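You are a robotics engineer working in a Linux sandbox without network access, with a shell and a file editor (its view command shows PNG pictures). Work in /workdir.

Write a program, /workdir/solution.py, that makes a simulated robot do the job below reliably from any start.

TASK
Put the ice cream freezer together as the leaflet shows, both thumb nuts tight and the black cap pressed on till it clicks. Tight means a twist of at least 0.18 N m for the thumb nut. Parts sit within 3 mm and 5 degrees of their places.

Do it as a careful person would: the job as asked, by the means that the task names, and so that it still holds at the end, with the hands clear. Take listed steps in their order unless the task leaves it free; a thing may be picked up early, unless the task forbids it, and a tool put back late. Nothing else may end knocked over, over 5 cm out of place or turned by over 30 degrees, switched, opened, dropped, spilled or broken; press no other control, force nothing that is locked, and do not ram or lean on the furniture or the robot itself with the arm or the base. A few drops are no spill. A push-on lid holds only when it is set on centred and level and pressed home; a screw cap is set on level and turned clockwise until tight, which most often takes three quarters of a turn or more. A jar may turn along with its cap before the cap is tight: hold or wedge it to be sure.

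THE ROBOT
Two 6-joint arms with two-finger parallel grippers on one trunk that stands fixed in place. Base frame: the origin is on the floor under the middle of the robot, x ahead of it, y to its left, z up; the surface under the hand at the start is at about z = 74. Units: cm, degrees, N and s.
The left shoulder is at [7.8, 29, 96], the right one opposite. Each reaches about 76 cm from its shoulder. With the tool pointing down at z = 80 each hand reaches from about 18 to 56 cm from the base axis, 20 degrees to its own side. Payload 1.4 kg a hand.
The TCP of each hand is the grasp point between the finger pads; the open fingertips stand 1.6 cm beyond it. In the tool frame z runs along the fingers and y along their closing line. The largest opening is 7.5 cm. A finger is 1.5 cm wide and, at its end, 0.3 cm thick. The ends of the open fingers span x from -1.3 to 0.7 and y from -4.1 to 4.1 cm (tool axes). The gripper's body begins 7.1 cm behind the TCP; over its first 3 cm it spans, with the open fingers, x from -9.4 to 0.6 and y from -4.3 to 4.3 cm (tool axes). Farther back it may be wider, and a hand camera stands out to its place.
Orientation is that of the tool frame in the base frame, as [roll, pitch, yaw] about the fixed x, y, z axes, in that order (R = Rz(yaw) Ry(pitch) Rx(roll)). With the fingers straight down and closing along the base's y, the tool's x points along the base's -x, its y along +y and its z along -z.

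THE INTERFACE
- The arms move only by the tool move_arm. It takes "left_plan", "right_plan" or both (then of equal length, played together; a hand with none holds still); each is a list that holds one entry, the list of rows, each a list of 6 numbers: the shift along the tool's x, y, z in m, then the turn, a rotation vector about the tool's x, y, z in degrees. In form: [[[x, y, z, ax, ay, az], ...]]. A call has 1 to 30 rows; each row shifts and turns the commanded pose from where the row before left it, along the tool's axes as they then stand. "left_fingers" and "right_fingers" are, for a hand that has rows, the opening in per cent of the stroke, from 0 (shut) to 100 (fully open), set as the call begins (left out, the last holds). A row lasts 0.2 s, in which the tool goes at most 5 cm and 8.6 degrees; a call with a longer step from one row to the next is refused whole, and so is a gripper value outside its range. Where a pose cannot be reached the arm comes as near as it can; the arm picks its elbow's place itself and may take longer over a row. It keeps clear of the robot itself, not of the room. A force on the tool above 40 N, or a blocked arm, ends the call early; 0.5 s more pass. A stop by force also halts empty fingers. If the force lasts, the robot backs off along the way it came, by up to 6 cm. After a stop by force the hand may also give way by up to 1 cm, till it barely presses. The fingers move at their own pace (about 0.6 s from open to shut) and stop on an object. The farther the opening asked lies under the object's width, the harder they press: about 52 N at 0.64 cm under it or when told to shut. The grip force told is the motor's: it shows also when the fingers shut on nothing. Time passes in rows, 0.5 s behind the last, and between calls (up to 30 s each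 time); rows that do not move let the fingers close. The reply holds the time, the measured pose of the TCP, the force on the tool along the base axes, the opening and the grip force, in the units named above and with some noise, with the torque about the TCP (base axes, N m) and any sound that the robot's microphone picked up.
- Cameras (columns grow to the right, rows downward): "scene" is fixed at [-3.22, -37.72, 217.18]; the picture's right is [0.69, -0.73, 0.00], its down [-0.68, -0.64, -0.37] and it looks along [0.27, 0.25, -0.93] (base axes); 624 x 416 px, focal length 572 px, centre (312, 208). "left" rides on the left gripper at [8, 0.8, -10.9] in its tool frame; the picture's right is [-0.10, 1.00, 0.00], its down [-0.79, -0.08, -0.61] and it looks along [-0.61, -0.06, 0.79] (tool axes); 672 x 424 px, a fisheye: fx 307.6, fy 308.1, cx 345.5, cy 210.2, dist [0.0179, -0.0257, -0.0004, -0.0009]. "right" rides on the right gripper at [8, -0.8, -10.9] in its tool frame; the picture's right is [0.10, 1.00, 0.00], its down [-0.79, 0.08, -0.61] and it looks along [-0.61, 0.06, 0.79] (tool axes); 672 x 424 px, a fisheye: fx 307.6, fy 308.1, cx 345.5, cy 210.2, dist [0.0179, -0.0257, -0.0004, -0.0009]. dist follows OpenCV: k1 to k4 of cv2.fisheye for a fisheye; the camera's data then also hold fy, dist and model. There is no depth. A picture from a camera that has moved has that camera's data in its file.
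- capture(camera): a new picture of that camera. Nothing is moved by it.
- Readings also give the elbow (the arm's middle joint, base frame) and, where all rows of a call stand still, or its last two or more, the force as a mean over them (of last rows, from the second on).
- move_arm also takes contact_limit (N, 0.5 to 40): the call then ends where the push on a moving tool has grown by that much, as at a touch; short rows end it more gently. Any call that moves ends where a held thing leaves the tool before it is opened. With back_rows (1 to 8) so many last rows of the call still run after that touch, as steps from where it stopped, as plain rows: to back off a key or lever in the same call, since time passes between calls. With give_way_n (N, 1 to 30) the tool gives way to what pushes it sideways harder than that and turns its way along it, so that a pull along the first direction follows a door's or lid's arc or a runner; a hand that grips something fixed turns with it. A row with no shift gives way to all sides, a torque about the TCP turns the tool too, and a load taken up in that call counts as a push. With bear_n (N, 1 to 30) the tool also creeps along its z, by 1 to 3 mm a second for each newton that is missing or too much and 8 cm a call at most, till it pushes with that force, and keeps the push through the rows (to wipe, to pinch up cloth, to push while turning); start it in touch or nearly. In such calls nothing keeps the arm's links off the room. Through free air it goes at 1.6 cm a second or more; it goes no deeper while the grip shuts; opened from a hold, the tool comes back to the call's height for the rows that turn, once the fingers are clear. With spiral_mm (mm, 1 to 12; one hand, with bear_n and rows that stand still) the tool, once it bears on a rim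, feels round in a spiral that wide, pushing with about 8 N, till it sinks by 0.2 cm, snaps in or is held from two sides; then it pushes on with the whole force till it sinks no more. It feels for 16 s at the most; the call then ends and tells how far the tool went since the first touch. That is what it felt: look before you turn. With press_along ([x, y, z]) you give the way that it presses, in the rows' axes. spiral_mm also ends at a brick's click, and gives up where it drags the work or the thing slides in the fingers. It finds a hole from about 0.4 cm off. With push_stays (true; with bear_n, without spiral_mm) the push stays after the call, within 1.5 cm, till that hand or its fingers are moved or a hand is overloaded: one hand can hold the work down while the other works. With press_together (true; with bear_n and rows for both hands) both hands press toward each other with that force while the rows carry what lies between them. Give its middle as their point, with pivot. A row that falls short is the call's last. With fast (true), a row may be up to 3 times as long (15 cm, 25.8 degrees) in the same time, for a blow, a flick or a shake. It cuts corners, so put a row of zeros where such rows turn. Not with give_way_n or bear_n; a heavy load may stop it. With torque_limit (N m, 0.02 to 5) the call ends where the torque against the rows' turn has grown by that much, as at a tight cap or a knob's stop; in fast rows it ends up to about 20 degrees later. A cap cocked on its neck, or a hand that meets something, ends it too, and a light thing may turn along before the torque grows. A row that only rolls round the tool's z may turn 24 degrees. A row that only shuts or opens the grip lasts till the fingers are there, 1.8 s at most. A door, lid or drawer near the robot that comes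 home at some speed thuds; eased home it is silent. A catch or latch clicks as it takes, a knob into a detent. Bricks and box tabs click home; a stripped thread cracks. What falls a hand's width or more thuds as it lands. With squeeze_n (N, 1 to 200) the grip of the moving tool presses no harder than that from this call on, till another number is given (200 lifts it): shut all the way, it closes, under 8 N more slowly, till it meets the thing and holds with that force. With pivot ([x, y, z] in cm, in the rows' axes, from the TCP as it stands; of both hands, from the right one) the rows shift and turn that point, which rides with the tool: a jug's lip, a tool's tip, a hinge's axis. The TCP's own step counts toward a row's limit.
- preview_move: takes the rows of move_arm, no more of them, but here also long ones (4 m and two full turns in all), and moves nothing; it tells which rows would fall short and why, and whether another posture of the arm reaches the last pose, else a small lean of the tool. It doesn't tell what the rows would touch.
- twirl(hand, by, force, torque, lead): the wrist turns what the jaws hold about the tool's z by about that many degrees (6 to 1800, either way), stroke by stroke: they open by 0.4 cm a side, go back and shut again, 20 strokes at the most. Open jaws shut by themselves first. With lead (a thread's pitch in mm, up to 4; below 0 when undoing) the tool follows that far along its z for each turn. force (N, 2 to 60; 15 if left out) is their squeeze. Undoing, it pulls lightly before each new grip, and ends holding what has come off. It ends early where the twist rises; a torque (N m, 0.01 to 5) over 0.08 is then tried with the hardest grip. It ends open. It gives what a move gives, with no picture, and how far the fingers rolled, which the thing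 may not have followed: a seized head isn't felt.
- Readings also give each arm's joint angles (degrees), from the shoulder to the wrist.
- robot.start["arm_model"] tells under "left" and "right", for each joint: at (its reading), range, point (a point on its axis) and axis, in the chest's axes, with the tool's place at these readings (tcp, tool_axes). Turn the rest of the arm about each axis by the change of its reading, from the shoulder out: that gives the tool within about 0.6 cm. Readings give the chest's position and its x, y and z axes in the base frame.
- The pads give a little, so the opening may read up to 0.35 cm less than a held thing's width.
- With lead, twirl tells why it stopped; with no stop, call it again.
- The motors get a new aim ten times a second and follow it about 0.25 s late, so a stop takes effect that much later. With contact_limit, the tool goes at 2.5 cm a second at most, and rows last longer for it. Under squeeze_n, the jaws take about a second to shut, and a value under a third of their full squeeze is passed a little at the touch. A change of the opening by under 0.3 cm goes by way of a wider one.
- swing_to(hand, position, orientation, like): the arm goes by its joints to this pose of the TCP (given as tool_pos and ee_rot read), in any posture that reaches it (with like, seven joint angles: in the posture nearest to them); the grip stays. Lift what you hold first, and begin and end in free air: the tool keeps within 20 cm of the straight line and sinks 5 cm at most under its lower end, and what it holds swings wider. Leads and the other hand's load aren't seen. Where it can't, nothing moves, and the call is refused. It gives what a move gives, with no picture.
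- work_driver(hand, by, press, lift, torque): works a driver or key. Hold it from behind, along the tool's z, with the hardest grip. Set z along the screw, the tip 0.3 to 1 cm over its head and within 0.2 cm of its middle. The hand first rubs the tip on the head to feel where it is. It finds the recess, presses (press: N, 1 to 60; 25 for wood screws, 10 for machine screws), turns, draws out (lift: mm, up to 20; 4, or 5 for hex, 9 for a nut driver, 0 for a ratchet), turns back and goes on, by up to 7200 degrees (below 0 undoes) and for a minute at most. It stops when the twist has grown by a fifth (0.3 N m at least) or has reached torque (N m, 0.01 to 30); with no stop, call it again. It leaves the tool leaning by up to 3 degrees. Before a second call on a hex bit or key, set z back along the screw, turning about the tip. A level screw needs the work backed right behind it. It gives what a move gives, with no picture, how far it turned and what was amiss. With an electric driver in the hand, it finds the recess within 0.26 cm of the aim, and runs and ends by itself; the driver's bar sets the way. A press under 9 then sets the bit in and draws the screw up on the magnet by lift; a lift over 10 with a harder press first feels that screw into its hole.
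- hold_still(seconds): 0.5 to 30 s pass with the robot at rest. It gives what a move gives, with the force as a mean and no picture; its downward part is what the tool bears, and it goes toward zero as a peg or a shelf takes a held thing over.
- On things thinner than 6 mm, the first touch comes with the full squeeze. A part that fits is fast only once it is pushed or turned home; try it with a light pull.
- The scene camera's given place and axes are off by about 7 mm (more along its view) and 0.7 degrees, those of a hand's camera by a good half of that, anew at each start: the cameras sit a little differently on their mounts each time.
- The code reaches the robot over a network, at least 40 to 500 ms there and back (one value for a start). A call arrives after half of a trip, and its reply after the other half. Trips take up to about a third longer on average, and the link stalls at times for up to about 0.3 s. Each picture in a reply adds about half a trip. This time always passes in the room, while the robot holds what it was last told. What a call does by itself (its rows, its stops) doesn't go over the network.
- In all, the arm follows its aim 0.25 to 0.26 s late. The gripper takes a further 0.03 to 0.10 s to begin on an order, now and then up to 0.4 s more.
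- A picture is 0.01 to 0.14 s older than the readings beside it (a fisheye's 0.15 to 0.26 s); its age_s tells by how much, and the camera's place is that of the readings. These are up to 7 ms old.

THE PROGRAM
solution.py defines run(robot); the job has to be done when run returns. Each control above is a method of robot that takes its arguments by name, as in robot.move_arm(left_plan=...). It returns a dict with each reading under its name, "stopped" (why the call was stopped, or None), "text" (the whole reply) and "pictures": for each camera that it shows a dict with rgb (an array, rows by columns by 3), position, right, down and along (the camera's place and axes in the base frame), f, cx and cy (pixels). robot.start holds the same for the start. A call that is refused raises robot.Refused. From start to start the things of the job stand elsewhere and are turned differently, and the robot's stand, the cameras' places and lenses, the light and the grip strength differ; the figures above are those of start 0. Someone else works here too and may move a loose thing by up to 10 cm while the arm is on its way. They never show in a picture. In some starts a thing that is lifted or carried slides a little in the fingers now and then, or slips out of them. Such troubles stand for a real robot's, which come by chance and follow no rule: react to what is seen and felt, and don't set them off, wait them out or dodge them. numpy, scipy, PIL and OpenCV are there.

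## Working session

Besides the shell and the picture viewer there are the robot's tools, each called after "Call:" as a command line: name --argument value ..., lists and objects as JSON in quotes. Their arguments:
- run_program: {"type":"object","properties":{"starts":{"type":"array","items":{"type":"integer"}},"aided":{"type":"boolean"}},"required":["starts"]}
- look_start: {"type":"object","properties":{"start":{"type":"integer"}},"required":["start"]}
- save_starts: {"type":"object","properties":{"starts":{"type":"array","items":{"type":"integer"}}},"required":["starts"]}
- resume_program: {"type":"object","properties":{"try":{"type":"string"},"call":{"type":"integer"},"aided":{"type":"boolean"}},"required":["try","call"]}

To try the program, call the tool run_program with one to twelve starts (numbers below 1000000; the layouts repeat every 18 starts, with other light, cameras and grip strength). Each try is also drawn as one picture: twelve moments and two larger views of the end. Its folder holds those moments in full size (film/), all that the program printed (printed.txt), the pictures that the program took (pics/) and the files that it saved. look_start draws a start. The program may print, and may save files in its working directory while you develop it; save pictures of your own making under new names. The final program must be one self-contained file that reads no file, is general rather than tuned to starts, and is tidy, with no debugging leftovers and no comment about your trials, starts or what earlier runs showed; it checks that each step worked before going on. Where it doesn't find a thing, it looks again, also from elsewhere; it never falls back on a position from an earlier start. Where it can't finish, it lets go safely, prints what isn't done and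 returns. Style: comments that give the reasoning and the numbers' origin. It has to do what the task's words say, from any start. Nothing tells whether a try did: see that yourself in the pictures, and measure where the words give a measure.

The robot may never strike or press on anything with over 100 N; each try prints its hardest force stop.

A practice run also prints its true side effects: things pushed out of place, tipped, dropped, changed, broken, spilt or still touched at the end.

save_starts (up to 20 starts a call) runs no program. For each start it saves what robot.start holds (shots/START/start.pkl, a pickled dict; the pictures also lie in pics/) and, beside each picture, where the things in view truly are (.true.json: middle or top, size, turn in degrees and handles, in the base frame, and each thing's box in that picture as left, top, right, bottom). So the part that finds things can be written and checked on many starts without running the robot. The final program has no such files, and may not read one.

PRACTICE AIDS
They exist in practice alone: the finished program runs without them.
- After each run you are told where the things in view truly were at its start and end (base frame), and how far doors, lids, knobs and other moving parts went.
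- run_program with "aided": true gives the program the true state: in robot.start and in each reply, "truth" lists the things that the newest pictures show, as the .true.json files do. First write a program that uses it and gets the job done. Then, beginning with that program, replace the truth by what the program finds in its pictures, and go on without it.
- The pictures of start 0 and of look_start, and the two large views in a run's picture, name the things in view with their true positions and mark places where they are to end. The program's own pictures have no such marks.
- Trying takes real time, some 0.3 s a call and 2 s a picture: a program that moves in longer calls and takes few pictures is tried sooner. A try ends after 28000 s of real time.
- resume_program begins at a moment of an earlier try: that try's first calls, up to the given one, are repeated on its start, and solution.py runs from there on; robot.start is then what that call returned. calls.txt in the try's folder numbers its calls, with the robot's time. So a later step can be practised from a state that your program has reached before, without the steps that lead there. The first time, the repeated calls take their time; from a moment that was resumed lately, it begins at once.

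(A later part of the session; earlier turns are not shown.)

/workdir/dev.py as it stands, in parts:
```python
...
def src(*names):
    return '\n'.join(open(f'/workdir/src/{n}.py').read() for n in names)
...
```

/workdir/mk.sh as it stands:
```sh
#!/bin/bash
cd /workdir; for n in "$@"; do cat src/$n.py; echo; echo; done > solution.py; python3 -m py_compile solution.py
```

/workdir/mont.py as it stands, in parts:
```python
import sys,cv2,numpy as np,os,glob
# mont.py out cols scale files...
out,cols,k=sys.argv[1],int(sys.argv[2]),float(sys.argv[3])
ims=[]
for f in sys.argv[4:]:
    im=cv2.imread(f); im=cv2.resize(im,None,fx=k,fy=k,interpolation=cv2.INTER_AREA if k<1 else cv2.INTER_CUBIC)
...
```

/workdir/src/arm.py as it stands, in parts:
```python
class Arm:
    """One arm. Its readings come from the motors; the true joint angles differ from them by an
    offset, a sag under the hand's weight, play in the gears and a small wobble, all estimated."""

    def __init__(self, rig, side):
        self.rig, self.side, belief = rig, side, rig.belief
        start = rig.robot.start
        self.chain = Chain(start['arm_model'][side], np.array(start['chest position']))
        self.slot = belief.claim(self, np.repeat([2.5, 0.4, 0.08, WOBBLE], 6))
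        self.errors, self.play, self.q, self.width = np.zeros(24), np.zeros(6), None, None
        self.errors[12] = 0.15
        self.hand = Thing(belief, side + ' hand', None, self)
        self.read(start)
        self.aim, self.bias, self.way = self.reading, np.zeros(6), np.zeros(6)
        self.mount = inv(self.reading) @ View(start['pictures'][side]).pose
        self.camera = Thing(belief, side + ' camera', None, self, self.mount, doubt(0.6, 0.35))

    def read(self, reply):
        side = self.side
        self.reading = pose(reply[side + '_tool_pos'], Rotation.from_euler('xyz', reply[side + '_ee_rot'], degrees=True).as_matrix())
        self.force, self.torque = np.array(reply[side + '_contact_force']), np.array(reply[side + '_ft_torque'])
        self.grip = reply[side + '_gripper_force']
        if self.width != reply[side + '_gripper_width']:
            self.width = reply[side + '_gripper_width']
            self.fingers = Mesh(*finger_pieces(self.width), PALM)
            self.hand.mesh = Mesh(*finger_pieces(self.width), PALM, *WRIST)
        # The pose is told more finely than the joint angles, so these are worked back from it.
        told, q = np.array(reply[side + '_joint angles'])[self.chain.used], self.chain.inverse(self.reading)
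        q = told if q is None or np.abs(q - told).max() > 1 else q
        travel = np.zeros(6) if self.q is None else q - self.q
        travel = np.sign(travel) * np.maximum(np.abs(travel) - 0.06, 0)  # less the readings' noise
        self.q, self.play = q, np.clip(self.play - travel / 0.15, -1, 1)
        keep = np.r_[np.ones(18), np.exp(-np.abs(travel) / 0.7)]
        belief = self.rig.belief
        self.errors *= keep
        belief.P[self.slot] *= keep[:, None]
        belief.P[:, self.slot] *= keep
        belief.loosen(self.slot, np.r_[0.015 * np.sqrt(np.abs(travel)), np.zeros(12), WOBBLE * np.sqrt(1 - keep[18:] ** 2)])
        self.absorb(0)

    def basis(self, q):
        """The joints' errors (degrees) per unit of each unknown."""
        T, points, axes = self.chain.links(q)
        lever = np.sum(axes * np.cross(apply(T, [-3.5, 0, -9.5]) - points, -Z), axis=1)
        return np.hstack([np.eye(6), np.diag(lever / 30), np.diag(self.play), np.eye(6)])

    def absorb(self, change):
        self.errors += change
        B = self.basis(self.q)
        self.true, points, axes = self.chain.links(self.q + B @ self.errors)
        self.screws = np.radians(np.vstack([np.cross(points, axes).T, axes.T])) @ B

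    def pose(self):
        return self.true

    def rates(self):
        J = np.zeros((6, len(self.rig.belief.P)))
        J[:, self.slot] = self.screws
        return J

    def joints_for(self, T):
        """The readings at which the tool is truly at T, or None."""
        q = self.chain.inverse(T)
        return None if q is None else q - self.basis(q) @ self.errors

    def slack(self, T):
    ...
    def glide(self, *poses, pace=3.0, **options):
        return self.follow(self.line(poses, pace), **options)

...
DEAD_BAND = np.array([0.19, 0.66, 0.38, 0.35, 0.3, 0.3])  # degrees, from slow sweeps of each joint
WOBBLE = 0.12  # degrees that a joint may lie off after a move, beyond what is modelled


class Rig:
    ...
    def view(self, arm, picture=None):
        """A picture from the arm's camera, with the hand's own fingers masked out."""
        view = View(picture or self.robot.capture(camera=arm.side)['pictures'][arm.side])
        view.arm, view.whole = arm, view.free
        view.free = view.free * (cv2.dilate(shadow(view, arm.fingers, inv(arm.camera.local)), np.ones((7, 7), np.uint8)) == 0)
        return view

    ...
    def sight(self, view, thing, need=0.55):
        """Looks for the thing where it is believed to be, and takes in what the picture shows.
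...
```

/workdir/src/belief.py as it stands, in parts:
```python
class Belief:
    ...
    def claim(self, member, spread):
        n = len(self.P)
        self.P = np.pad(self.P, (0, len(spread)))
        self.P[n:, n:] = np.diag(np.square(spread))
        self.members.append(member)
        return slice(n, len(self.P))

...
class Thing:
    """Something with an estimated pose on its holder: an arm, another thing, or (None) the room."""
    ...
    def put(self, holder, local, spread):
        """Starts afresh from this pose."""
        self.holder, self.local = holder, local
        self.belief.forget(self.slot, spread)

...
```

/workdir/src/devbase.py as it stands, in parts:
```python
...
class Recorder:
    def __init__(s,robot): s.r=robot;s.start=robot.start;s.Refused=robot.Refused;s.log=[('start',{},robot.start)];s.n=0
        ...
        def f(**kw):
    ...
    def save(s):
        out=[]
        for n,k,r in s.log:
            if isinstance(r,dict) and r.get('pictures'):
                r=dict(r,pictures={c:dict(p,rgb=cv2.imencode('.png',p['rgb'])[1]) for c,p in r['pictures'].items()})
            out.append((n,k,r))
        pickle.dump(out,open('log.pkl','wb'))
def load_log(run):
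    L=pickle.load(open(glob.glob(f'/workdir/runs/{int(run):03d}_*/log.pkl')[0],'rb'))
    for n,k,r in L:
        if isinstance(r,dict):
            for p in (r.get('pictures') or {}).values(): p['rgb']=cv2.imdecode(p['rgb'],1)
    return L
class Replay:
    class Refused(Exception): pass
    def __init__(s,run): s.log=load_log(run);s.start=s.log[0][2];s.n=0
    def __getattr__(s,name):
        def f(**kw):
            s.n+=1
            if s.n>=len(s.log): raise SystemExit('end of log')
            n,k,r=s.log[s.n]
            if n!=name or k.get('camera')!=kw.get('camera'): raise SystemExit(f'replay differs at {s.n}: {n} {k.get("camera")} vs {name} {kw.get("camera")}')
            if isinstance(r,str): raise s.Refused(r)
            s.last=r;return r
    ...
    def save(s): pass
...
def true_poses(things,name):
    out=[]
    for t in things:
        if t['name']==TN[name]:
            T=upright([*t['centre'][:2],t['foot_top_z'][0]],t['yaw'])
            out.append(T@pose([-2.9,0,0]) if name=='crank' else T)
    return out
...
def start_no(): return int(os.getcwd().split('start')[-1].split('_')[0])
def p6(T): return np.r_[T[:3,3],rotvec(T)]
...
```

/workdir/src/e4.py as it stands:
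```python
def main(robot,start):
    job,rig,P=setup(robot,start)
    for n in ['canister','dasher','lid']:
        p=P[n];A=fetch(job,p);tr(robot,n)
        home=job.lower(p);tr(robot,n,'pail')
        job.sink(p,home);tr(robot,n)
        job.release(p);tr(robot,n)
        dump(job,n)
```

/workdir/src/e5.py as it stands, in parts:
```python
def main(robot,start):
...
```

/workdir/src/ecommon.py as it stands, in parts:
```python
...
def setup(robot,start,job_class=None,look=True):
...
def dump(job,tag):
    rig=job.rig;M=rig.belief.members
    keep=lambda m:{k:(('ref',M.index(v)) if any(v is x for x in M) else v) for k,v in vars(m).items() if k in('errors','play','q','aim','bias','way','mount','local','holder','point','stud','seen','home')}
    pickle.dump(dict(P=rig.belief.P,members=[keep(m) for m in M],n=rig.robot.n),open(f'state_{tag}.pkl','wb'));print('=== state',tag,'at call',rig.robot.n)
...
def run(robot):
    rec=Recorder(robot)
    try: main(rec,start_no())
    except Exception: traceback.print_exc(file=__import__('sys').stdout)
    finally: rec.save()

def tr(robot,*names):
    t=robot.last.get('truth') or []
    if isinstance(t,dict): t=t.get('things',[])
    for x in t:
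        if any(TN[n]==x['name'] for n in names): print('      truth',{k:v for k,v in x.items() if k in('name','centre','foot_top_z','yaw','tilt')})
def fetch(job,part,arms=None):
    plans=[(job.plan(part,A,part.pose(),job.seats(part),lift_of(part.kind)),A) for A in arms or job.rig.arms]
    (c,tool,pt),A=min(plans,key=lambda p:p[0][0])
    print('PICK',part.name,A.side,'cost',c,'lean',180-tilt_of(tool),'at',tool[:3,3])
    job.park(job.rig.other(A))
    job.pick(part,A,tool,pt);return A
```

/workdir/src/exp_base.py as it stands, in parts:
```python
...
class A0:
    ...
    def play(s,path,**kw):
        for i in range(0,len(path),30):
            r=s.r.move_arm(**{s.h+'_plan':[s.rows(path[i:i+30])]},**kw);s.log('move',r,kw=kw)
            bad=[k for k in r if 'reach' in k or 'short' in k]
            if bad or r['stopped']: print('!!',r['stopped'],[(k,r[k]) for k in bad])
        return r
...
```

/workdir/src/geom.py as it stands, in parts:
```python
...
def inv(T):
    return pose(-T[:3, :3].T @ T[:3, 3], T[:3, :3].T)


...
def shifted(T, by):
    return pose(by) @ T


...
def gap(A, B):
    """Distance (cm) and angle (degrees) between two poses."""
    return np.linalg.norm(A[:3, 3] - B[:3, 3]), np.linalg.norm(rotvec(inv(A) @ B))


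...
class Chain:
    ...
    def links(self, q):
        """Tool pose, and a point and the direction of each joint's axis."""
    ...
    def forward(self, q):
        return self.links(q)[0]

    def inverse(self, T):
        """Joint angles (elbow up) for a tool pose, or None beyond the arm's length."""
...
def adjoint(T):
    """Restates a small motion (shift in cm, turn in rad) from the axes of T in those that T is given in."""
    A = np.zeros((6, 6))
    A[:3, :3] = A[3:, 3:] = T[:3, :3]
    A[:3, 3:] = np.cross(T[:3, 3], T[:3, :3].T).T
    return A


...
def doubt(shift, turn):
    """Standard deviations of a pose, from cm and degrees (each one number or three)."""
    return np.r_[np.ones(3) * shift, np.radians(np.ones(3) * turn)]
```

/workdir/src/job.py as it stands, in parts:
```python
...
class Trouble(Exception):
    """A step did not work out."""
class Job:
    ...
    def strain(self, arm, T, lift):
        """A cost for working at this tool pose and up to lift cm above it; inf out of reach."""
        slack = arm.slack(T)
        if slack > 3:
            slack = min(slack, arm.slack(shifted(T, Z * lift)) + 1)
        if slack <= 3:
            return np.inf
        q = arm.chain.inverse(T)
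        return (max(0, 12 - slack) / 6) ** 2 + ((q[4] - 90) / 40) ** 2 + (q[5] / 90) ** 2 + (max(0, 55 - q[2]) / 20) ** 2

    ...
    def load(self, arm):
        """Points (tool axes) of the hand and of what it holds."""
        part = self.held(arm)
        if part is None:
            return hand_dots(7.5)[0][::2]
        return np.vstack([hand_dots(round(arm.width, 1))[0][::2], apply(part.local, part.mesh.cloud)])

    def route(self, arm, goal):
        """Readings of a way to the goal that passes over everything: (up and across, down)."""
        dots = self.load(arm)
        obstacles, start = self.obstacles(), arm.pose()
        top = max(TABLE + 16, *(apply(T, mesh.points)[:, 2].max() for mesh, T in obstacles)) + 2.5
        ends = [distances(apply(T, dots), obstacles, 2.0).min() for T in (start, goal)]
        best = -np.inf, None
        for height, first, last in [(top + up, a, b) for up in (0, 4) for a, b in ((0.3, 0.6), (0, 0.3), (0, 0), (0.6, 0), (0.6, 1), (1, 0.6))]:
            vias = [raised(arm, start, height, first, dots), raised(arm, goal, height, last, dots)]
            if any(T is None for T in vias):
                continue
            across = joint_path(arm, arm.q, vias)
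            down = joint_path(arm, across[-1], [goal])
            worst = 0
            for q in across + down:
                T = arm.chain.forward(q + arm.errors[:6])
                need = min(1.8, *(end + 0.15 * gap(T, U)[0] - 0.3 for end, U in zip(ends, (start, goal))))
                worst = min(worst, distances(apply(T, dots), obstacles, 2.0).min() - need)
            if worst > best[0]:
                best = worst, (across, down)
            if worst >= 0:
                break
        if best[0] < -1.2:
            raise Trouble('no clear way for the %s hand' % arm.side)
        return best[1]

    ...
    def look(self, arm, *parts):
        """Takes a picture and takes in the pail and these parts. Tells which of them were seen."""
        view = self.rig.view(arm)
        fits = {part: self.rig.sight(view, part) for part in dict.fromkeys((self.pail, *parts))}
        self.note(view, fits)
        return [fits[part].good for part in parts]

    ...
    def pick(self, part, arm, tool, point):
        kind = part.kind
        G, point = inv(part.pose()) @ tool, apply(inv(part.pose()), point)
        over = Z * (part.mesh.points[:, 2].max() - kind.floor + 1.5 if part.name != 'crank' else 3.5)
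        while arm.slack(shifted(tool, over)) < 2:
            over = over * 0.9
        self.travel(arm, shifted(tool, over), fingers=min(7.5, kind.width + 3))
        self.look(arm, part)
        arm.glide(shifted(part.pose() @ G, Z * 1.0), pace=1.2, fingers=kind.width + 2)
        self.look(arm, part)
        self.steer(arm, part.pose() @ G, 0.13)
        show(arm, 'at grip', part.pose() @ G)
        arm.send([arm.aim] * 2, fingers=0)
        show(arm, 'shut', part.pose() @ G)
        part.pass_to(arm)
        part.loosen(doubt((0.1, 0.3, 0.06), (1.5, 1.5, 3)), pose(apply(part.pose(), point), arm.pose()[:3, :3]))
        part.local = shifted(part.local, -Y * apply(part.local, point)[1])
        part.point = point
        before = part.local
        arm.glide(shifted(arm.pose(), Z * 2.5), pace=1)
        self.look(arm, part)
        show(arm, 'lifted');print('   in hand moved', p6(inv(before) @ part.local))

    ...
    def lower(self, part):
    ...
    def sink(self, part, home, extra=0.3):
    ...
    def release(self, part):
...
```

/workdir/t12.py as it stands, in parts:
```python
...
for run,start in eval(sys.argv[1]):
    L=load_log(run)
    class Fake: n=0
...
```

```bash
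cd /workdir && python3 - <<'E'
s=open('src/devbase.py').read()
s=s.replace("def load_log(run):\n    L=pickle.load(open(glob.glob(f'/workdir/runs/{int(run):03d}_*/log.pkl')[0],'rb'))","def run_dir(run,start='*'): return glob.glob(f'/workdir/runs/{int(run):03d}_start{start}')[0] if start!='*' else glob.glob(f'/workdir/runs/{int(run):03d}_*')[0]\ndef load_log(run,start='*'):\n    L=pickle.load(open(run_dir(run,start)+'/log.pkl','rb'))")
s=s.replace("def __init__(s,run): s.log=load_log(run)","def __init__(s,run,start='*'): s.log=load_log(run,start)")
open('src/devbase.py','w').write(s)
s=open('src/ecommon.py').read()
s=s.replace("""    rec=Recorder(robot)
    try: main(rec,start_no())
    except Exception: traceback.print_exc(file=__import__('sys').stdout)
    finally: rec.save()""","""    import sys
    rec=Recorder(robot);out=sys.stdout;sys.stdout=open('dbg.txt','w',buffering=1)
    try: main(rec,start_no())
    except Exception: traceback.print_exc(file=out);traceback.print_exc(file=sys.stdout)
    finally: rec.save();sys.stdout=out""")
open('src/ecommon.py','w').write(s)
s=open('t12.py').read().replace("L=load_log(run)","L=load_log(run,start)");open('t12.py','w').write(s)
E
(python3 t12.py "[(8,2),(7,2)]" cams2.pkl; python3 t13.py cams2.pkl > v/c2.txt) & (python3 t12.py "[(8,5)]" cams5.pkl;python3 t13.py cams5.pkl > v/c5.txt); wait; cat v/c2.txt v/c5.txt | sed 's/array//g' | cut -c1-420
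```

```text
54
79
left 51 q range [-58.02 -25.23  40.27  24.45  52.97 -87.16] [ 49.91  45.23 128.34  81.53 110.45  47.11]
   ['off', 'sag', 'play', 'mount'] chi2 9637 of 306
        {'off': ([ 1.11,  2.85, -5.89,  3.7 ,  3.17, -2.38]), 'sag': ([ 0.  , -0.87,  3.78, -2.26, -4.36, -0.05]), 'play': ([ 0.33,  0.06, -0.03,  0.02,  0.23,  0.13]), 'mount': ([-0.01, -4.11, 17.16, -4.94,  0.91,  2.59])}
   ['off', 'sag', 'play', 'mount', 'base'] chi2 2527 of 306
        {'off': ([ 0.93, -0.49, -0.62,  3.64,  3.14, -3.04]), 'sag': ([-0.  ,  0.3 ,  0.24,  0.52, -1.36,  0.3 ]), 'play': ([ 0.13,  0.07, -0.02,  0.01,  0.12,  0.08]), 'mount': ([-1.32, -1.27, -2.64,  0.25,  0.69, -0.91]), 'base': ([ 1.27, -0.36, -0.64])}
   ['off', 'sag', 'play', 'mount', 'tilt'] chi2 7694 of 306
        {'off': ([ 1.08,  3.75, -5.36,  3.25,  3.05, -2.33]), 'sag': ([ 0.  , -0.8 ,  3.6 , -2.2 , -1.91, -0.2 ]), 'play': ([ 0.32,  0.07, -0.03,  0.01,  0.16,  0.1 ]), 'mount': ([ 0.3 , -3.16, 20.88, -4.74,  1.19,  2.24]), 'tilt': ([-0.04, -1.35])}
   ['off', 'sag', 'play', 'mount', 'gain'] chi2 7669 of 306
        {'off': ([ 1.25,  1.88, -4.9 ,  3.34,  3.2 , -2.42]), 'sag': ([-0.  ,  0.29,  2.84, -1.66,  1.22, -0.54]), 'play': ([ 0.17,  0.06, -0.01,  0.02,  0.21,  0.08]), 'mount': ([-0.24, -0.77,  8.19, -1.71, -0.43,  3.27]), 'gain': ([-0.85, -0.63,  0.41,  0.42,  1.36, -0.35])}
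   ['off', 'sag', 'play', 'mount', 'tcp'] chi2 9066 of 306
        {'off': ([ 1.  ,  2.38, -5.53,  3.55,  3.09, -1.11]), 'sag': ([ 0.  , -0.73,  3.92, -2.65, -3.63, -0.2 ]), 'play': ([ 0.33,  0.06, -0.04,  0.02,  0.24,  0.12]), 'mount': ([ 0.05, -0.02,  0.05, -0.  ,  0.01,  0.01]), 'tcp': ([-0.67,  0.03,  0.82, -0.08, -0.04,  0.52])}
   ['off', 'sag', 'play', 'mount', 'base', 'tilt'] chi2 696 of 306
        {'off': ([ 0.99,  0.31, -0.25,  3.37,  3.06, -2.95]), 'sag': ([-0.  ,  0.41,  0.05,  0.63,  0.87,  0.15]), 'play': ([ 0.13,  0.08, -0.03,  0.  ,  0.06,  0.06]), 'mount': ([-1.16, -0.04,  0.55, -0.02,  1.  , -0.8 ]), 'base': ([ 1.28, -0.31, -0.76]), 'tilt': ([-0.11, -1.3 ])}
   ['off', 'sag', 'play', 'mount', 'base', 'tcp'] chi2 2498 of 306
        {'off': ([ 0.96, -0.46, -0.72,  3.78,  3.15, -1.29]), 'sag': ([ 0.  ,  0.29,  0.17,  0.58, -1.43,  0.32]), 'play': ([ 0.13,  0.07, -0.02,  0.02,  0.12,  0.08]), 'mount': ([ 0.04, -0.  , -0.01, -0.  ,  0.01,  0.01]), 'base': ([ 1.29, -0.39, -0.73]), 'tcp': ([ 0.06,  0.34, -0.2 , -0.05, -0.11,  0.46])}
   ['off', 'sag', 'play', 'mount', 'base', 'tilt', 'tcp', 'gain'] chi2 652 of 306
        {'off': ([ 1.02,  0.15, -0.53,  3.72,  3.07, -1.25]), 'sag': ([ 0.  ,  0.59, -0.08,  0.31,  0.37,  0.07]), 'play': ([ 0.12,  0.08, -0.02, -0.  ,  0.05,  0.05]), 'mount': ([ 0.04, -0.  ,  0.  ,  0.  ,  0.01,  0.01]), 'base': ([ 1.27, -0.32, -0.91]), 'tilt': ([-0.1 , -1.31]), 'tcp': ([-0.01,  0.31,  0.03, -0.05, -0.01,  0.46]), 'gain': ([-0.02, -0.05,  0.1 , -0.16, -0.2 , -0.04])}
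right 28 q range [ -37.25  -16.16   54.22    1.65   49.95 -100.44] [ 62.92  35.55 126.81  82.78 139.72  91.23]
   ['off', 'sag', 'play', 'mount'] chi2 1385 of 168
        {'off': ([-1.03,  0.93, -1.32,  2.05, -2.41, -3.35]), 'sag': ([-0.  , -0.09,  0.29,  1.47,  0.47,  0.09]), 'play': ([ 0.22, -0.  ,  0.05,  0.06,  0.15,  0.08]), 'mount': ([ 1.98, -1.91,  7.04, -2.08, -1.98, -0.29])}
   ['off', 'sag', 'play', 'mount', 'base'] chi2 566 of 168
        {'off': ([-0.58, -0.27, -0.18,  2.29, -2.41, -2.95]), 'sag': ([-0.  ,  0.36, -0.39,  1.35,  0.85, -0.07]), 'play': ([0.17, 0.01, 0.01, 0.05, 0.1 , 0.07]), 'mount': ([ 1.83, -0.52,  1.45, -0.44, -0.71, -1.24]), 'base': ([ 0.62, -0.14, -0.28])}
   ['off', 'sag', 'play', 'mount', 'tilt'] chi2 953 of 168
        {'off': ([-1.22,  0.93, -1.22,  1.99, -2.68, -3.18]), 'sag': ([ 0.  , -0.15,  0.31,  1.3 ,  0.62,  0.24]), 'play': ([0.19, 0.05, 0.03, 0.01, 0.1 , 0.05]), 'mount': ([ 1.05, -1.69,  5.67, -1.42, -1.53,  0.6 ]), 'tilt': ([-0.44, -0.22])}
   ['off', 'sag', 'play', 'mount', 'gain'] chi2 1169 of 168
        {'off': ([-0.88,  1.31, -1.77,  2.02, -2.42, -3.41]), 'sag': ([-0.  , -0.42,  0.74,  1.57,  0.79, -0.04]), 'play': ([0.16, 0.04, 0.08, 0.05, 0.12, 0.04]), 'mount': ([ 2.08, -1.21,  5.12, -1.33, -2.02,  0.66]), 'gain': ([-0.33,  0.43,  0.15,  0.22,  0.07, -0.16])}
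   ['off', 'sag', 'play', 'mount', 'tcp'] chi2 1269 of 168
        {'off': ([-1.02,  0.77, -1.16,  1.91, -2.42, -1.37]), 'sag': ([-0.  , -0.05,  0.4 ,  1.36,  0.7 ,  0.07]), 'play': ([0.21, 0.  , 0.05, 0.06, 0.15, 0.08]), 'mount': ([-0.04, -0.01,  0.02,  0.  , -0.01, -0.01]), 'tcp': ([-0.34, -0.32,  0.3 ,  0.12, -0.04, -0.51])}
   ['off', 'sag', 'play', 'mount', 'base', 'tilt'] chi2 244 of 168
        {'off': ([-0.72, -0.11, -0.33,  2.26, -2.64, -2.77]), 'sag': ([-0.  ,  0.3 , -0.21,  1.1 ,  1.04,  0.03]), 'play': ([ 0.15,  0.05, -0.01,  0.01,  0.06,  0.04]), 'mount': ([ 1.08, -0.24,  1.45, -0.13, -0.38, -0.99]), 'base': ([ 0.58, -0.17, -0.3 ]), 'tilt': ([-0.32, -0.31])}
   ['off', 'sag', 'play', 'mount', 'base', 'tcp'] chi2 548 of 168
        {'off': ([-0.59, -0.23, -0.45,  2.45, -2.42, -1.17]), 'sag': ([ 0.  ,  0.36, -0.29,  1.22,  0.84, -0.07]), 'play': ([0.17, 0.01, 0.  , 0.05, 0.1 , 0.07]), 'mount': ([-0.04, -0.01,  0.  ,  0.  , -0.01, -0.01]), 'base': ([ 0.6 , -0.17, -0.37]), 'tcp': ([-0.11, -0.19,  0.02,  0.12, -0.03, -0.47])}
   ['off', 'sag', 'play', 'mount', 'base', 'tilt', 'tcp', 'gain'] chi2 203 of 168
        {'off': ([-0.73,  0.42, -1.24,  2.69, -2.67, -1.16]), 'sag': ([-0.  , -0.26,  0.32,  1.03, -0.  ,  0.05]), 'play': ([ 0.15,  0.05,  0.  , -0.  ,  0.05,  0.04]), 'mount': ([-0.04, -0.01,  0.01,  0.  , -0.01, -0.01]), 'base': ([ 0.58, -0.2 , -0.38]), 'tilt': ([-0.3 , -0.34]), 'tcp': ([-0.06, -0.19,  0.25,  0.08, -0.03, -0.47]), 'gain': ([ 0.  ,  0.69,  0.23, -0.01, -0.41,  0.03])}
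left 27 q range [-54.15 -23.66  51.52  46.23  46.36 -79.69] [ 47.76  37.59 121.92  81.19 110.64  69.47]
   ['off', 'sag', 'play', 'mount'] chi2 1862 of 162
        {'off': ([ 1.19, -0.15,  0.46, -0.34,  2.82, -0.68]), 'sag': ([ 0.  ,  0.2 , -0.08,  1.43,  0.01,  0.52]), 'play': ([ 0.15, -0.05, -0.09, -0.03,  0.02,  0.07]), 'mount': ([ 0.37, -0.86, -1.44, -0.41, -0.75,  2.63])}
   ['off', 'sag', 'play', 'mount', 'base'] chi2 1558 of 162
        {'off': ([ 0.8 ,  0.06,  0.37, -0.29,  2.81, -1.26]), 'sag': ([-0.  ,  0.12, -0.11,  1.13,  0.39,  0.55]), 'play': ([ 0.13, -0.02, -0.04,  0.01, -0.01,  0.06]), 'mount': ([ 0.15, -1.4 , -1.16,  0.3 ,  0.13, -1.66]), 'base': ([-0.04, -0.31,  0.03])}
   ['off', 'sag', 'play', 'mount', 'tilt'] chi2 633 of 162
        {'off': ([ 1.23,  0.62,  0.49, -0.63,  2.9 , -0.6 ]), 'sag': ([0.  , 0.33, 0.08, 1.41, 0.95, 0.12]), 'play': ([ 0.18, -0.02, -0.08, -0.05,  0.1 ,  0.05]), 'mount': ([ 0.59,  0.62,  3.01, -0.7 , -0.76,  3.86]), 'tilt': ([-0.12, -1.26])}
   ['off', 'sag', 'play', 'mount', 'gain'] chi2 1695 of 162
        {'off': ([ 1.18, -0.43,  0.49, -0.44,  2.8 , -0.7 ]), 'sag': ([-0.  ,  0.42, -0.22,  1.12,  0.3 ,  0.37]), 'play': ([ 0.16, -0.01, -0.03, -0.06,  0.02,  0.05]), 'mount': ([ 0.3 , -1.05, -0.71, -0.02, -0.81,  2.93]), 'gain': ([ 0.05,  0.31,  0.49, -0.44,  0.06, -0.08])}
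   ['off', 'sag', 'play', 'mount', 'tcp'] chi2 1820 of 162
        {'off': ([ 1.12, -0.13,  0.5 , -0.33,  2.8 , -0.35]), 'sag': ([-0.  ,  0.2 , -0.15,  1.41,  0.07,  0.54]), 'play': ([ 0.15, -0.04, -0.09, -0.03,  0.01,  0.07]), 'mount': ([ 0.01, -0.  , -0.01, -0.  ,  0.  ,  0.  ]), 'tcp': ([ 0.  , -0.06, -0.09,  0.  , -0.08,  0.2 ])}
   ['off', 'sag', 'play', 'mount', 'base', 'tilt'] chi2 210 of 162
        {'off': ([ 0.82,  0.61,  0.18, -0.09,  3.02, -1.32]), 'sag': ([ 0.  ,  0.38, -0.15,  1.08,  1.32,  0.09]), 'play': ([0.15, 0.02, 0.01, 0.02, 0.07, 0.03]), 'mount': ([ 0.12,  0.44,  2.23,  0.26,  0.31, -0.74]), 'base': ([ 0.04, -0.39, -0.22]), 'tilt': ([-0.29, -1.28])}
   ['off', 'sag', 'play', 'mount', 'base', 'tcp'] chi2 1534 of 162
        {'off': ([ 0.79,  0.09,  0.32, -0.24,  2.83, -0.63]), 'sag': ([-0.  ,  0.1 , -0.11,  1.14,  0.41,  0.55]), 'play': ([ 0.13, -0.02, -0.04,  0.02, -0.01,  0.06]), 'mount': ([ 0.02, -0.01, -0.  , -0.  ,  0.  ,  0.  ]), 'base': ([-0.03, -0.37,  0.02]), 'tcp': ([ 0.02,  0.21, -0.03,  0.04, -0.1 ,  0.2 ])}
   ['off', 'sag', 'play', 'mount', 'base', 'tilt', 'tcp', 'gain'] chi2 163 of 162
        {'off': ([ 0.79,  1.18, -0.37, -0.01,  2.99, -0.64]), 'sag': ([ 0.  , -0.16,  0.32,  0.93, -0.02,  0.07]), 'play': ([0.15, 0.03, 0.01, 0.02, 0.04, 0.02]), 'mount': ([ 0.02, -0.  ,  0.02,  0.  ,  0.  ,  0.  ]), 'base': ([ 0.01, -0.42, -0.15]), 'tilt': ([-0.29, -1.31]), 'tcp': ([-0.03,  0.16,  0.35,  0.  ,  0.04,  0.23]), 'gain': ([-0.03,  0.43, -0.01, -0.1 , -0.53, -0.04])}
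right 27 q range [-30.26 -17.93  39.33   4.58  57.62 -69.3 ] [ 64.97  40.84 122.28  87.27 101.62  47.87]
   ['off', 'sag', 'play', 'mount'] chi2 1969 of 162
        {'off': ([ 0.54, -0.78,  0.78, -0.54,  0.96,  0.45]), 'sag': ([-0.  ,  0.63, -0.46,  1.  ,  0.  ,  0.07]), 'play': ([ 0.12, -0.01, -0.01, -0.05,  0.1 , -0.03]), 'mount': ([ 3.3 , -1.88, -2.3 ,  0.72,  1.23, -2.49])}
   ['off', 'sag', 'play', 'mount', 'base'] chi2 1702 of 162
        {'off': ([ 0.18, -0.22, -0.32, -0.3 ,  0.97,  0.28]), 'sag': ([ 0.  ,  0.51, -0.01,  0.98, -0.42,  0.07]), 'play': ([ 0.15,  0.  , -0.03, -0.1 ,  0.09, -0.02]), 'mount': ([ 2.62, -2.49,  0.44, -0.08, -0.09, -1.39]), 'base': ([-0.39,  0.1 ,  0.01])}
   ['off', 'sag', 'play', 'mount', 'tilt'] chi2 316 of 162
        {'off': ([ 0.34, -0.04,  1.27, -0.95,  0.55,  0.87]), 'sag': ([-0.  ,  0.36, -0.5 ,  0.71,  1.69,  0.02]), 'play': ([ 0.12,  0.03, -0.01, -0.01,  0.06,  0.01]), 'mount': ([ 1.63, -0.52, -0.32,  0.84,  0.53, -1.05]), 'tilt': ([-0.15, -1.14])}
   ['off', 'sag', 'play', 'mount', 'gain'] chi2 1865 of 162
        {'off': ([ 0.37, -0.54,  0.22, -0.44,  0.99,  0.46]), 'sag': ([-0.  ,  0.29,  0.16,  1.21,  0.31,  0.18]), 'play': ([ 0.17,  0.01,  0.  , -0.02,  0.12, -0.01]), 'mount': ([ 3.24, -1.91, -1.24,  0.69,  1.33, -2.7 ]), 'gain': ([ 0.26,  0.34, -0.  ,  0.21,  0.3 ,  0.1 ])}
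   ['off', 'sag', 'play', 'mount', 'tcp'] chi2 1866 of 162
        {'off': ([ 0.43, -0.69,  0.52, -0.38,  0.94,  0.56]), 'sag': ([ 0.  ,  0.61, -0.42,  1.06, -0.04,  0.06]), 'play': ([ 0.12, -0.01, -0.02, -0.05,  0.09, -0.03]), 'mount': ([ 0.03, -0.  , -0.  , -0.  ,  0.  ,  0.  ]), 'tcp': ([ 0.12,  0.27,  0.  ,  0.17, -0.14,  0.15])}
   ['off', 'sag', 'play', 'mount', 'base', 'tilt'] chi2 240 of 162
        {'off': ([ 0.21,  0.31,  0.14, -0.46,  0.56,  0.81]), 'sag': ([-0.  ,  0.27, -0.12,  0.59,  1.32,  0.03]), 'play': ([ 0.13,  0.03, -0.03, -0.02,  0.06,  0.01]), 'mount': ([ 1.37, -0.67,  0.87, -0.15, -0.19, -0.7 ]), 'base': ([-0.19,  0.  , -0.15]), 'tilt': ([-0.17, -1.09])}
   ['off', 'sag', 'play', 'mount', 'base', 'tcp'] chi2 1658 of 162
        {'off': ([ 0.17, -0.2 , -0.13, -0.61,  0.95,  0.44]), 'sag': ([-0.  ,  0.51,  0.11,  1.03, -0.2 ,  0.07]), 'play': ([ 0.15,  0.  , -0.03, -0.1 ,  0.09, -0.02]), 'mount': ([ 0.02, -0.01,  0.02,  0.  ,  0.  ,  0.  ]), 'base': ([-0.37,  0.02,  0.31]), 'tcp': ([ 0.04,  0.2 ,  0.36,  0.15, -0.14,  0.12])}
   ['off', 'sag', 'play', 'mount', 'base', 'tilt', 'tcp', 'gain'] chi2 193 of 162
        {'off': ([ 0.15,  0.82, -0.34, -0.44,  0.52,  0.52]), 'sag': ([-0.  , -0.33,  0.55,  0.97,  0.2 ,  0.06]), 'play': ([ 0.15,  0.03, -0.03, -0.02,  0.05,  0.02]), 'mount': ([ 0.02, -0.01,  0.02,  0.  ,  0.  ,  0.  ]), 'base': ([-0.16, -0.03,  0.03]), 'tilt': ([-0.14, -1.12]), 'tcp': ([-0.02,  0.15,  0.35,  0.09, -0.06,  0.18]), 'gain': ([ 0.07,  0.63,  0.1 ,  0.16, -0.49,  0.04])}
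```

```bash
cd /workdir && python3 - <<'E'
s=open('src/arm.py').read()
s=s.replace('''    """One arm. Its readings come from the motors; the true joint angles differ from them by an
    offset, a sag under the hand's weight, play in the gears and a small wobble, all estimated."""''','''    """One arm. Its readings come from the motors; the true joint angles differ from them by an
    offset, a sag under the hand's weight, play in the gears and a small wobble, and its foot sits
    a little askew. All of that is estimated."""''')
s=s.replace("""        self.slot = belief.claim(self, np.repeat([2.5, 0.4, 0.08, WOBBLE], 6))
        self.errors, self.play, self.q, self.width = np.zeros(24), np.zeros(6), None, None
        self.errors[12] = 0.15
""","""        self.foot = Thing(belief, side + ' foot', None, None, pose(self.chain.base), doubt(0.7, (0.9, 0.9, 0)))
        self.slot = belief.claim(self, np.r_[1.2, 1, 1, 2.5, 2.5, 2.5, np.repeat([0.25, 0.03, WOBBLE], 6)])
        self.errors = np.r_[np.zeros(6), SAG, PLAY, np.zeros(6)]
        self.play, self.q, self.width, self.halted = np.zeros(6), None, None, False
""")
s=s.replace("""        self.true, points, axes = self.chain.links(self.q + B @ self.errors)
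        self.screws = np.radians(np.vstack([np.cross(points, axes).T, axes.T])) @ B

    def pose(self):
        return self.true

    def rates(self):
        J = np.zeros((6, len(self.rig.belief.P)))
        J[:, self.slot] = self.screws
        return J

    def joints_for(self, T):
        \"\"\"The readings at which the tool is truly at T, or None.\"\"\"
        q = self.chain.inverse(T)
        return None if q is None else q - self.basis(q) @ self.errors
""","""        self.skew = self.foot.pose() @ pose(-self.chain.base)
        T, points, axes = self.chain.links(self.q + B @ self.errors)
        self.true = self.skew @ T
        self.screws = adjoint(self.skew) @ np.radians(np.vstack([np.cross(points, axes).T, axes.T])) @ B

    def pose(self):
        return self.true

    def rates(self):
        J = self.foot.rates()
        J[:, self.slot] = self.screws
        return J

    def pose_at(self, q):
        \"\"\"Where the tool truly is at these readings.\"\"\"
        return self.skew @ self.chain.forward(q + self.basis(q) @ self.errors)

    def joints_for(self, T):
        \"\"\"The readings at which the tool is truly at T, or None.\"\"\"
        q = self.chain.inverse(inv(self.skew) @ T)
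        return None if q is None else q - self.basis(q - self.errors[:6]) @ self.errors
""")
s=s.replace("""        q = self.chain.inverse(T)
        if q is None:
            return -90.0""","""        q = self.chain.inverse(inv(self.skew) @ T)
        if q is None:
            return -90.0""")
s=s.replace("0.015 * np.sqrt(np.abs(travel))","0.01 * np.sqrt(np.abs(travel))")
s=s.replace("""WOBBLE = 0.12  # degrees that a joint may lie off after a move, beyond what is modelled
""","""# Fitted to camera poses all over the table: degrees per 30 cm of the hand's lever, and half the play.
SAG, PLAY = np.array([0, 0.35, 0, 0.9, 1.1, 0.1]), np.array([0.14, 0.04, 0, 0, 0.06, 0.04])
WOBBLE = 0.08  # degrees that a joint may lie off after a move, beyond what is modelled
""")
open('src/arm.py','w').write(s)
s=open('src/job.py').read()
s=s.replace("T = arm.chain.forward(q + arm.errors[:6])","T = arm.pose_at(q)")
s=s.replace("        q = arm.chain.inverse(T)\n        return (max","        q = arm.chain.inverse(inv(arm.skew) @ T)\n        return (max")
open('src/job.py','w').write(s)
E
cat > t14.py <<'E'
from dev import *
exec(src('geom','vis','belief','parts','arm','plan','kinds','job','devbase','ecommon'))
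os.chdir('v')
run,start=int(sys.argv[1]),int(sys.argv[2]);L=load_log(run,start)
class Fake: n=0
r=Fake();r.start=L[0][2]
job,rig,P=setup(r,start)
for i,(n,k,rep) in enumerate(L[1:]):
    r.n=i+1
    if n!='capture':
        for A in rig.arms: A.read(rep)
    else:
        A=rig.arms[k['camera']=='right'];b=A.pose();v=rig.view(A,rep['pictures'][A.side]);f={p:rig.sight(v,p) for p in rig.parts}
        print(i+1,A.side,'moved',p6(inv(b)@A.pose()),' '.join(f'{p.name[:3]}{"" if x.good else "!!"}{getattr(x,"surprise",0):.1f}' for p,x in f.items() if x.count>15))
E
python3 t14.py 8 2 | cut -c1-170
```

```text
  see 0 left pail 668:0.88/2.2, bridge 99:0.95/2.1, lid 99:0.63/2.4, canister 105:0.81/1.2, dasher 435:0.75/0.8, nut 30:0.69/0.5, nut 37:0.67/0.4, cap 18:0.84/0.5
  see 0 right pail 373:0.94/1.6, bridge 124:0.97/1.5, crank 83:0.89/0.7, lid 56:0.84/1.3, canister 86:0.92/1.3, dasher 319:0.86/1.1, nut 37:0.67/1.3, nut 38:0.73/0.9, cap
3 left moved [ 0.14  0.45  0.47 -0.76  0.61  0.95] pai3.2 bri1.8 cra1.3 nut1.0 nut0.6 cap0.4
5 left moved [-0.06  0.   -0.11 -0.24 -0.24  0.21] pai1.1 bri1.0 cra1.0 can1.9
7 left moved [ 0.1   0.01 -0.16 -0.17  0.03 -0.24] pai0.9 bri0.8 can2.5 das3.1
9 left moved [-0.06  0.   -0.07 -0.17 -0.11  0.02] pai1.3 bri1.0 cra0.9 can0.5 das2.2 nut0.9
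12 left moved [ 0.11  0.09 -0.01 -0.17  0.21  0.21] pai1.8 lid0.6 can1.6 das0.8
14 left moved [ 0.1  -0.03  0.11  0.01  0.18  0.34] pai2.3 bri1.2 cra1.1 nut1.2 cap0.6
16 left moved [ 0.01 -0.02  0.01 -0.02  0.08 -0.05] pai1.1 bri0.6 cra0.7 lid1.2 can1.6 das0.9
18 left moved [ 0.    0.    0.01 -0.02  0.02 -0.04] pai0.8 lid1.4 can1.3 das2.4 nut1.0
20 left moved [ 0.1   0.07  0.   -0.02  0.14 -0.12] pai0.8 lid1.6 can1.2 das0.9
22 left moved [-0.03 -0.08 -0.02  0.12 -0.05  0.08] pai1.4 bri1.2 cra0.8 can0.8 nut0.6 cap0.4
24 left moved [ 0.   -0.   -0.06  0.06 -0.12  0.  ] pai0.9 bri1.3 can1.7 das0.6 nut0.3
26 left moved [-0.01  0.02  0.   -0.01  0.01 -0.04] pai0.5 lid0.7 can1.0 das0.7
28 left moved [-0.02  0.01 -0.05 -0.07 -0.01 -0.11] pai1.0 bri0.5 can1.0 das1.3
30 left moved [ 0.06  0.06 -0.01  0.01  0.09 -0.03] pai0.6 bri0.7 cra1.0 lid0.8 can0.8 das0.9 nut0.1 nut0.6
32 left moved [-0.   -0.02  0.05 -0.08  0.07  0.03] pai1.5 bri0.7 cra0.7 lid0.9 can1.3 das0.9 nut0.9 cap0.2
34 left moved [ 0.03 -0.01 -0.05 -0.02 -0.06 -0.09] pai0.7 bri1.8 cra0.6 nut0.5
36 left moved [ 0.02  0.04  0.02 -0.01 -0.03 -0.01] pai0.9 bri0.5 can0.5 das0.4
38 left moved [ 0.02  0.   -0.01 -0.01 -0.01  0.09] pai0.8 lid0.9 can0.8 das0.7
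40 left moved [-0.01  0.02 -0.    0.03  0.01  0.05] pai0.4 bri0.5 cra0.3 lid0.7 can0.9 das0.9 nut0.3 nut0.4 cap0.2
42 left moved [0.04 0.   0.06 0.02 0.01 0.02] pai1.2 bri0.9 cra0.3 can1.5 nut0.3 nut1.2 cap0.3
44 left moved [ 0.06 -0.03 -0.1   0.07  0.01  0.16] pai0.8 bri1.8 cra0.3 lid0.8 can0.8 das0.8 nut0.8 cap0.2
46 left moved [ 0.08  0.06  0.03  0.06  0.08 -0.26] pai1.0 bri0.9 lid1.3 can0.9 das0.7 nut0.1 nut0.7
48 left moved [-0.15  0.01  0.07  0.   -0.17 -0.04] pai2.3 cra0.2 can0.9 das1.8
50 left moved [ 0.02  0.07 -0.02 -0.08 -0.01  0.11] pai1.0 bri1.0 cra0.7 lid0.8 can0.7 das0.4 nut0.5 nut1.0
52 left moved [-0.01 -0.02 -0.01 -0.01 -0.02  0.15] pai0.9 bri0.5 cra0.4 lid0.3 can0.9 das1.0 nut0.8 nut0.4 cap0.2
54 left moved [ 0.03  0.07 -0.01 -0.05  0.05 -0.12] pai0.6 lid1.1 can0.7 das0.7
58 right moved [ 0.06 -0.16  0.56  1.91  0.38 -1.29] pai3.5 bri1.3 cra1.2 nut1.0 cap0.5
60 right moved [ 0.02  0.    0.1  -0.39 -0.22 -0.1 ] pai0.8 bri0.5 cra0.6 lid1.6 can0.5 das1.7 nut0.3 nut0.2 cap1.2
62 right moved [ 0.1   0.02 -0.1  -0.06 -0.08 -0.15] pai0.4 cra2.4 lid2.1 can0.9 das1.1
64 right moved [-0.11 -0.08  0.08 -0.11 -0.    0.01] pai1.6 can3.7 das1.9
66 right moved [ 0.12 -0.07 -0.11  0.17  0.17  0.06] pai0.9 bri2.0 das0.6 nut1.3 nut0.9 cap1.1
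68 right moved [ 0.02  0.05  0.09 -0.09  0.06 -0.19] pai1.3 cra0.9 can0.2 das0.7
70 right moved [ 0.03 -0.05  0.05  0.17  0.11 -0.  ] pai1.3 bri0.7 cra0.8 nut0.3 nut1.1 cap0.3
72 right moved [-0.03  0.01 -0.02 -0.05 -0.13 -0.04] pai1.1 bri0.5 cra1.2 lid0.8 can0.5 das0.9 nut0.6 nut1.0
74 right moved [-0.06  0.08  0.03  0.09 -0.09  0.01] pai2.5 bri1.4 lid1.8 can1.0 das0.7 nut1.1 nut0.5 cap0.3
76 right moved [ 0.05  0.02 -0.02 -0.02  0.11  0.01] pai0.8 bri0.9 can1.0 das1.0 nut0.4 nut1.0 cap0.9
78 right moved [-0.01  0.02 -0.01 -0.02 -0.02  0.02] pai0.5 bri1.0 cra1.9 can1.3 das1.2 nut2.1 nut0.5
80 right moved [-0.02 -0.03 -0.03  0.06 -0.01 -0.  ] pai0.4 bri0.9 cra0.9 can1.7 nut0.2 nut1.1 cap1.0
82 right moved [ 0.1  -0.03  0.08 -0.03  0.14  0.08] pai0.9 bri1.0 cra0.8 lid2.2 can0.5 das0.5 nut0.4 nut0.3 cap0.3
84 right moved [-0.03 -0.03 -0.    0.08 -0.08 -0.11] pai0.9 lid1.0 can0.4 das0.3
86 right moved [ 0.   -0.04 -0.03  0.03 -0.01 -0.04] pai0.5 bri1.6 can1.2 das0.4 nut0.7 nut0.8 cap0.8
88 right moved [-0.07  0.03 -0.07  0.1  -0.13 -0.11] pai1.3 cra3.2 lid0.4 can0.7 das0.5
90 right moved [ 0.03  0.02  0.04 -0.02  0.06  0.09] pai0.6 bri1.0 cra0.5 lid0.2 can0.4 das1.2 nut1.0 nut0.9 cap0.4
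92 right moved [-0.02  0.08 -0.    0.   -0.05 -0.05] pai1.5 bri1.7 cra0.2 can0.6 nut0.8 nut0.6 cap0.1
94 right moved [ 0.04 -0.04  0.05 -0.    0.01  0.07] pai0.8 bri0.7 cra0.9 lid1.7 can0.9 das1.3 nut0.3 nut0.5 cap0.7
96 right moved [ 0.   -0.02 -0.06  0.06 -0.02 -0.01] pai0.2 bri1.1 cra0.5 can1.5 das1.5 nut0.3 nut0.4 cap0.6
98 right moved [ 0.02  0.05 -0.04  0.02  0.   -0.06] pai0.7 bri1.5 cra1.9 lid0.7 can0.6 das0.9 nut1.1
100 right moved [ 0.03  0.06  0.01 -0.1  -0.06 -0.12] pai1.1 bri0.9 cra1.6 lid1.8 can0.8 das1.1 nut0.5
102 right moved [-0.08  0.    0.    0.07 -0.03 -0.05] pai0.7 cra0.3 can2.5 das0.8
104 right moved [ 0.03 -0.03  0.   -0.02  0.    0.04] pai0.4 bri1.1 cra0.7 can1.3 das0.9 nut0.6 nut0.2 cap0.8
106 right moved [ 0.01 -0.06 -0.05  0.17 -0.04 -0.07] pai0.6 bri1.5 can1.2 nut1.1 nut0.8 cap0.7
108 right moved [ 0.04  0.02  0.03 -0.04  0.1   0.08] pai0.6 bri0.6 cra0.6 can1.0 das1.2 nut0.9 nut0.6 cap0.4
```

```bash
cd /workdir && python3 - <<'E'
s=open('src/job.py').read()
s=s.replace("""        self.look(arm, part)
        arm.glide(shifted(part.pose() @ G, Z * 1.0)""","""        if not self.look(arm, part)[0]:
            raise Trouble('the %s is not where it was' % part.name)
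        arm.glide(shifted(part.pose() @ G, Z * 1.0)""")
open('src/job.py','w').write(s)
s=open('src/ecommon.py').read()
s=s.replace("""def fetch(job,part,arms=None):
""","""def refind(job,part):
    t=job.rig.robot.last.get('truth');t=t['things'] if isinstance(t,dict) else t
    c=true_poses(t,part.name);T=min(c,key=lambda T:gap(T,part.pose())[0]);print('REFIND',part.name,p6(T));part.put(None,T,doubt((.15,.15,.02),(.1,.1,1)))
def fetch(job,part,arms=None):
    for _ in range(3):
        try: return fetch1(job,part,arms)
        except Trouble as e: print('TROUBLE',e);refind(job,part)
def fetch1(job,part,arms=None):
""")
open('src/ecommon.py','w').write(s)
open('src/e4.py','w').write('''def main(robot,start):
    job,rig,P=setup(robot,start)
    for n in ['canister','dasher','lid','bridge']:
        p=P[n];A=fetch(job,p);tr(robot,n);dump(job,n+'_held')
        home=job.lower(p);tr(robot,n,'dasher')
        job.sink(p,home);tr(robot,n)
        job.release(p);tr(robot,n)
        dump(job,n)
''')
E
./mk.sh geom vis belief parts arm plan kinds job devbase ecommon e4
```

```text
(no output)
```

Call:
run_program --starts '[2]' --aided true

```text
start 2: the program ran to its end; ended at 186 s after 106 calls; force stops 0; side effects: churn dasher is still touched; picture: runs/009_start2/film.png
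truly, at the start (base frame, cm): freezer pail middle [45.0, 15.7, 81.9], turned 29.0 degrees; cream canister middle [48.0, 35.3, 79.6], turned -105.0 degrees; dasher middle [34.2, 34.9, 81.9], turned -85.0 degrees; canister lid middle [45.0, 51.9, 75.2], turned -102.0 degrees; bridge middle [50.8, -18.1, 75.7], turned -92.0 degrees; crank middle [59.0, -6.1, 76.5], turned 59.0 degrees; thumb nut middle [43.0, -13.9, 74.7], turned 65.0 degrees; thumb nut middle [35.9, -1.3, 74.7], turned -130.0 degrees; crank cap middle [43.7, -20.4, 74.9], turned -126.0 degrees; bridge rest middle [50.8, -18.1, 74.6], turned -92.0 degrees
truly, at the end (base frame, cm): freezer pail middle [45.0, 15.7, 81.9], turned 29.0 degrees; cream canister middle [45.1, 15.4, 80.9], turned -131.0 degrees; dasher middle [45.1, 15.2, 83.6], turned -140.0 degrees; canister lid middle [45.1, 15.1, 87.1], turned -145.0 degrees; bridge middle [50.3, -18.3, 75.7], turned -76.0 degrees; crank middle [59.0, -6.1, 76.5], turned 59.0 degrees; thumb nut middle [43.0, -13.9, 74.7], turned 65.0 degrees; thumb nut middle [35.9, -1.3, 74.7], turned -130.0 degrees; crank cap middle [43.7, -20.4, 74.9], turned -126.0 degrees; leaflet middle [76.4, 24.7, 87.3], turned -86.0 degrees; bridge rest middle [50.8, -18.1, 74.6], turned -92.0 degrees
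```

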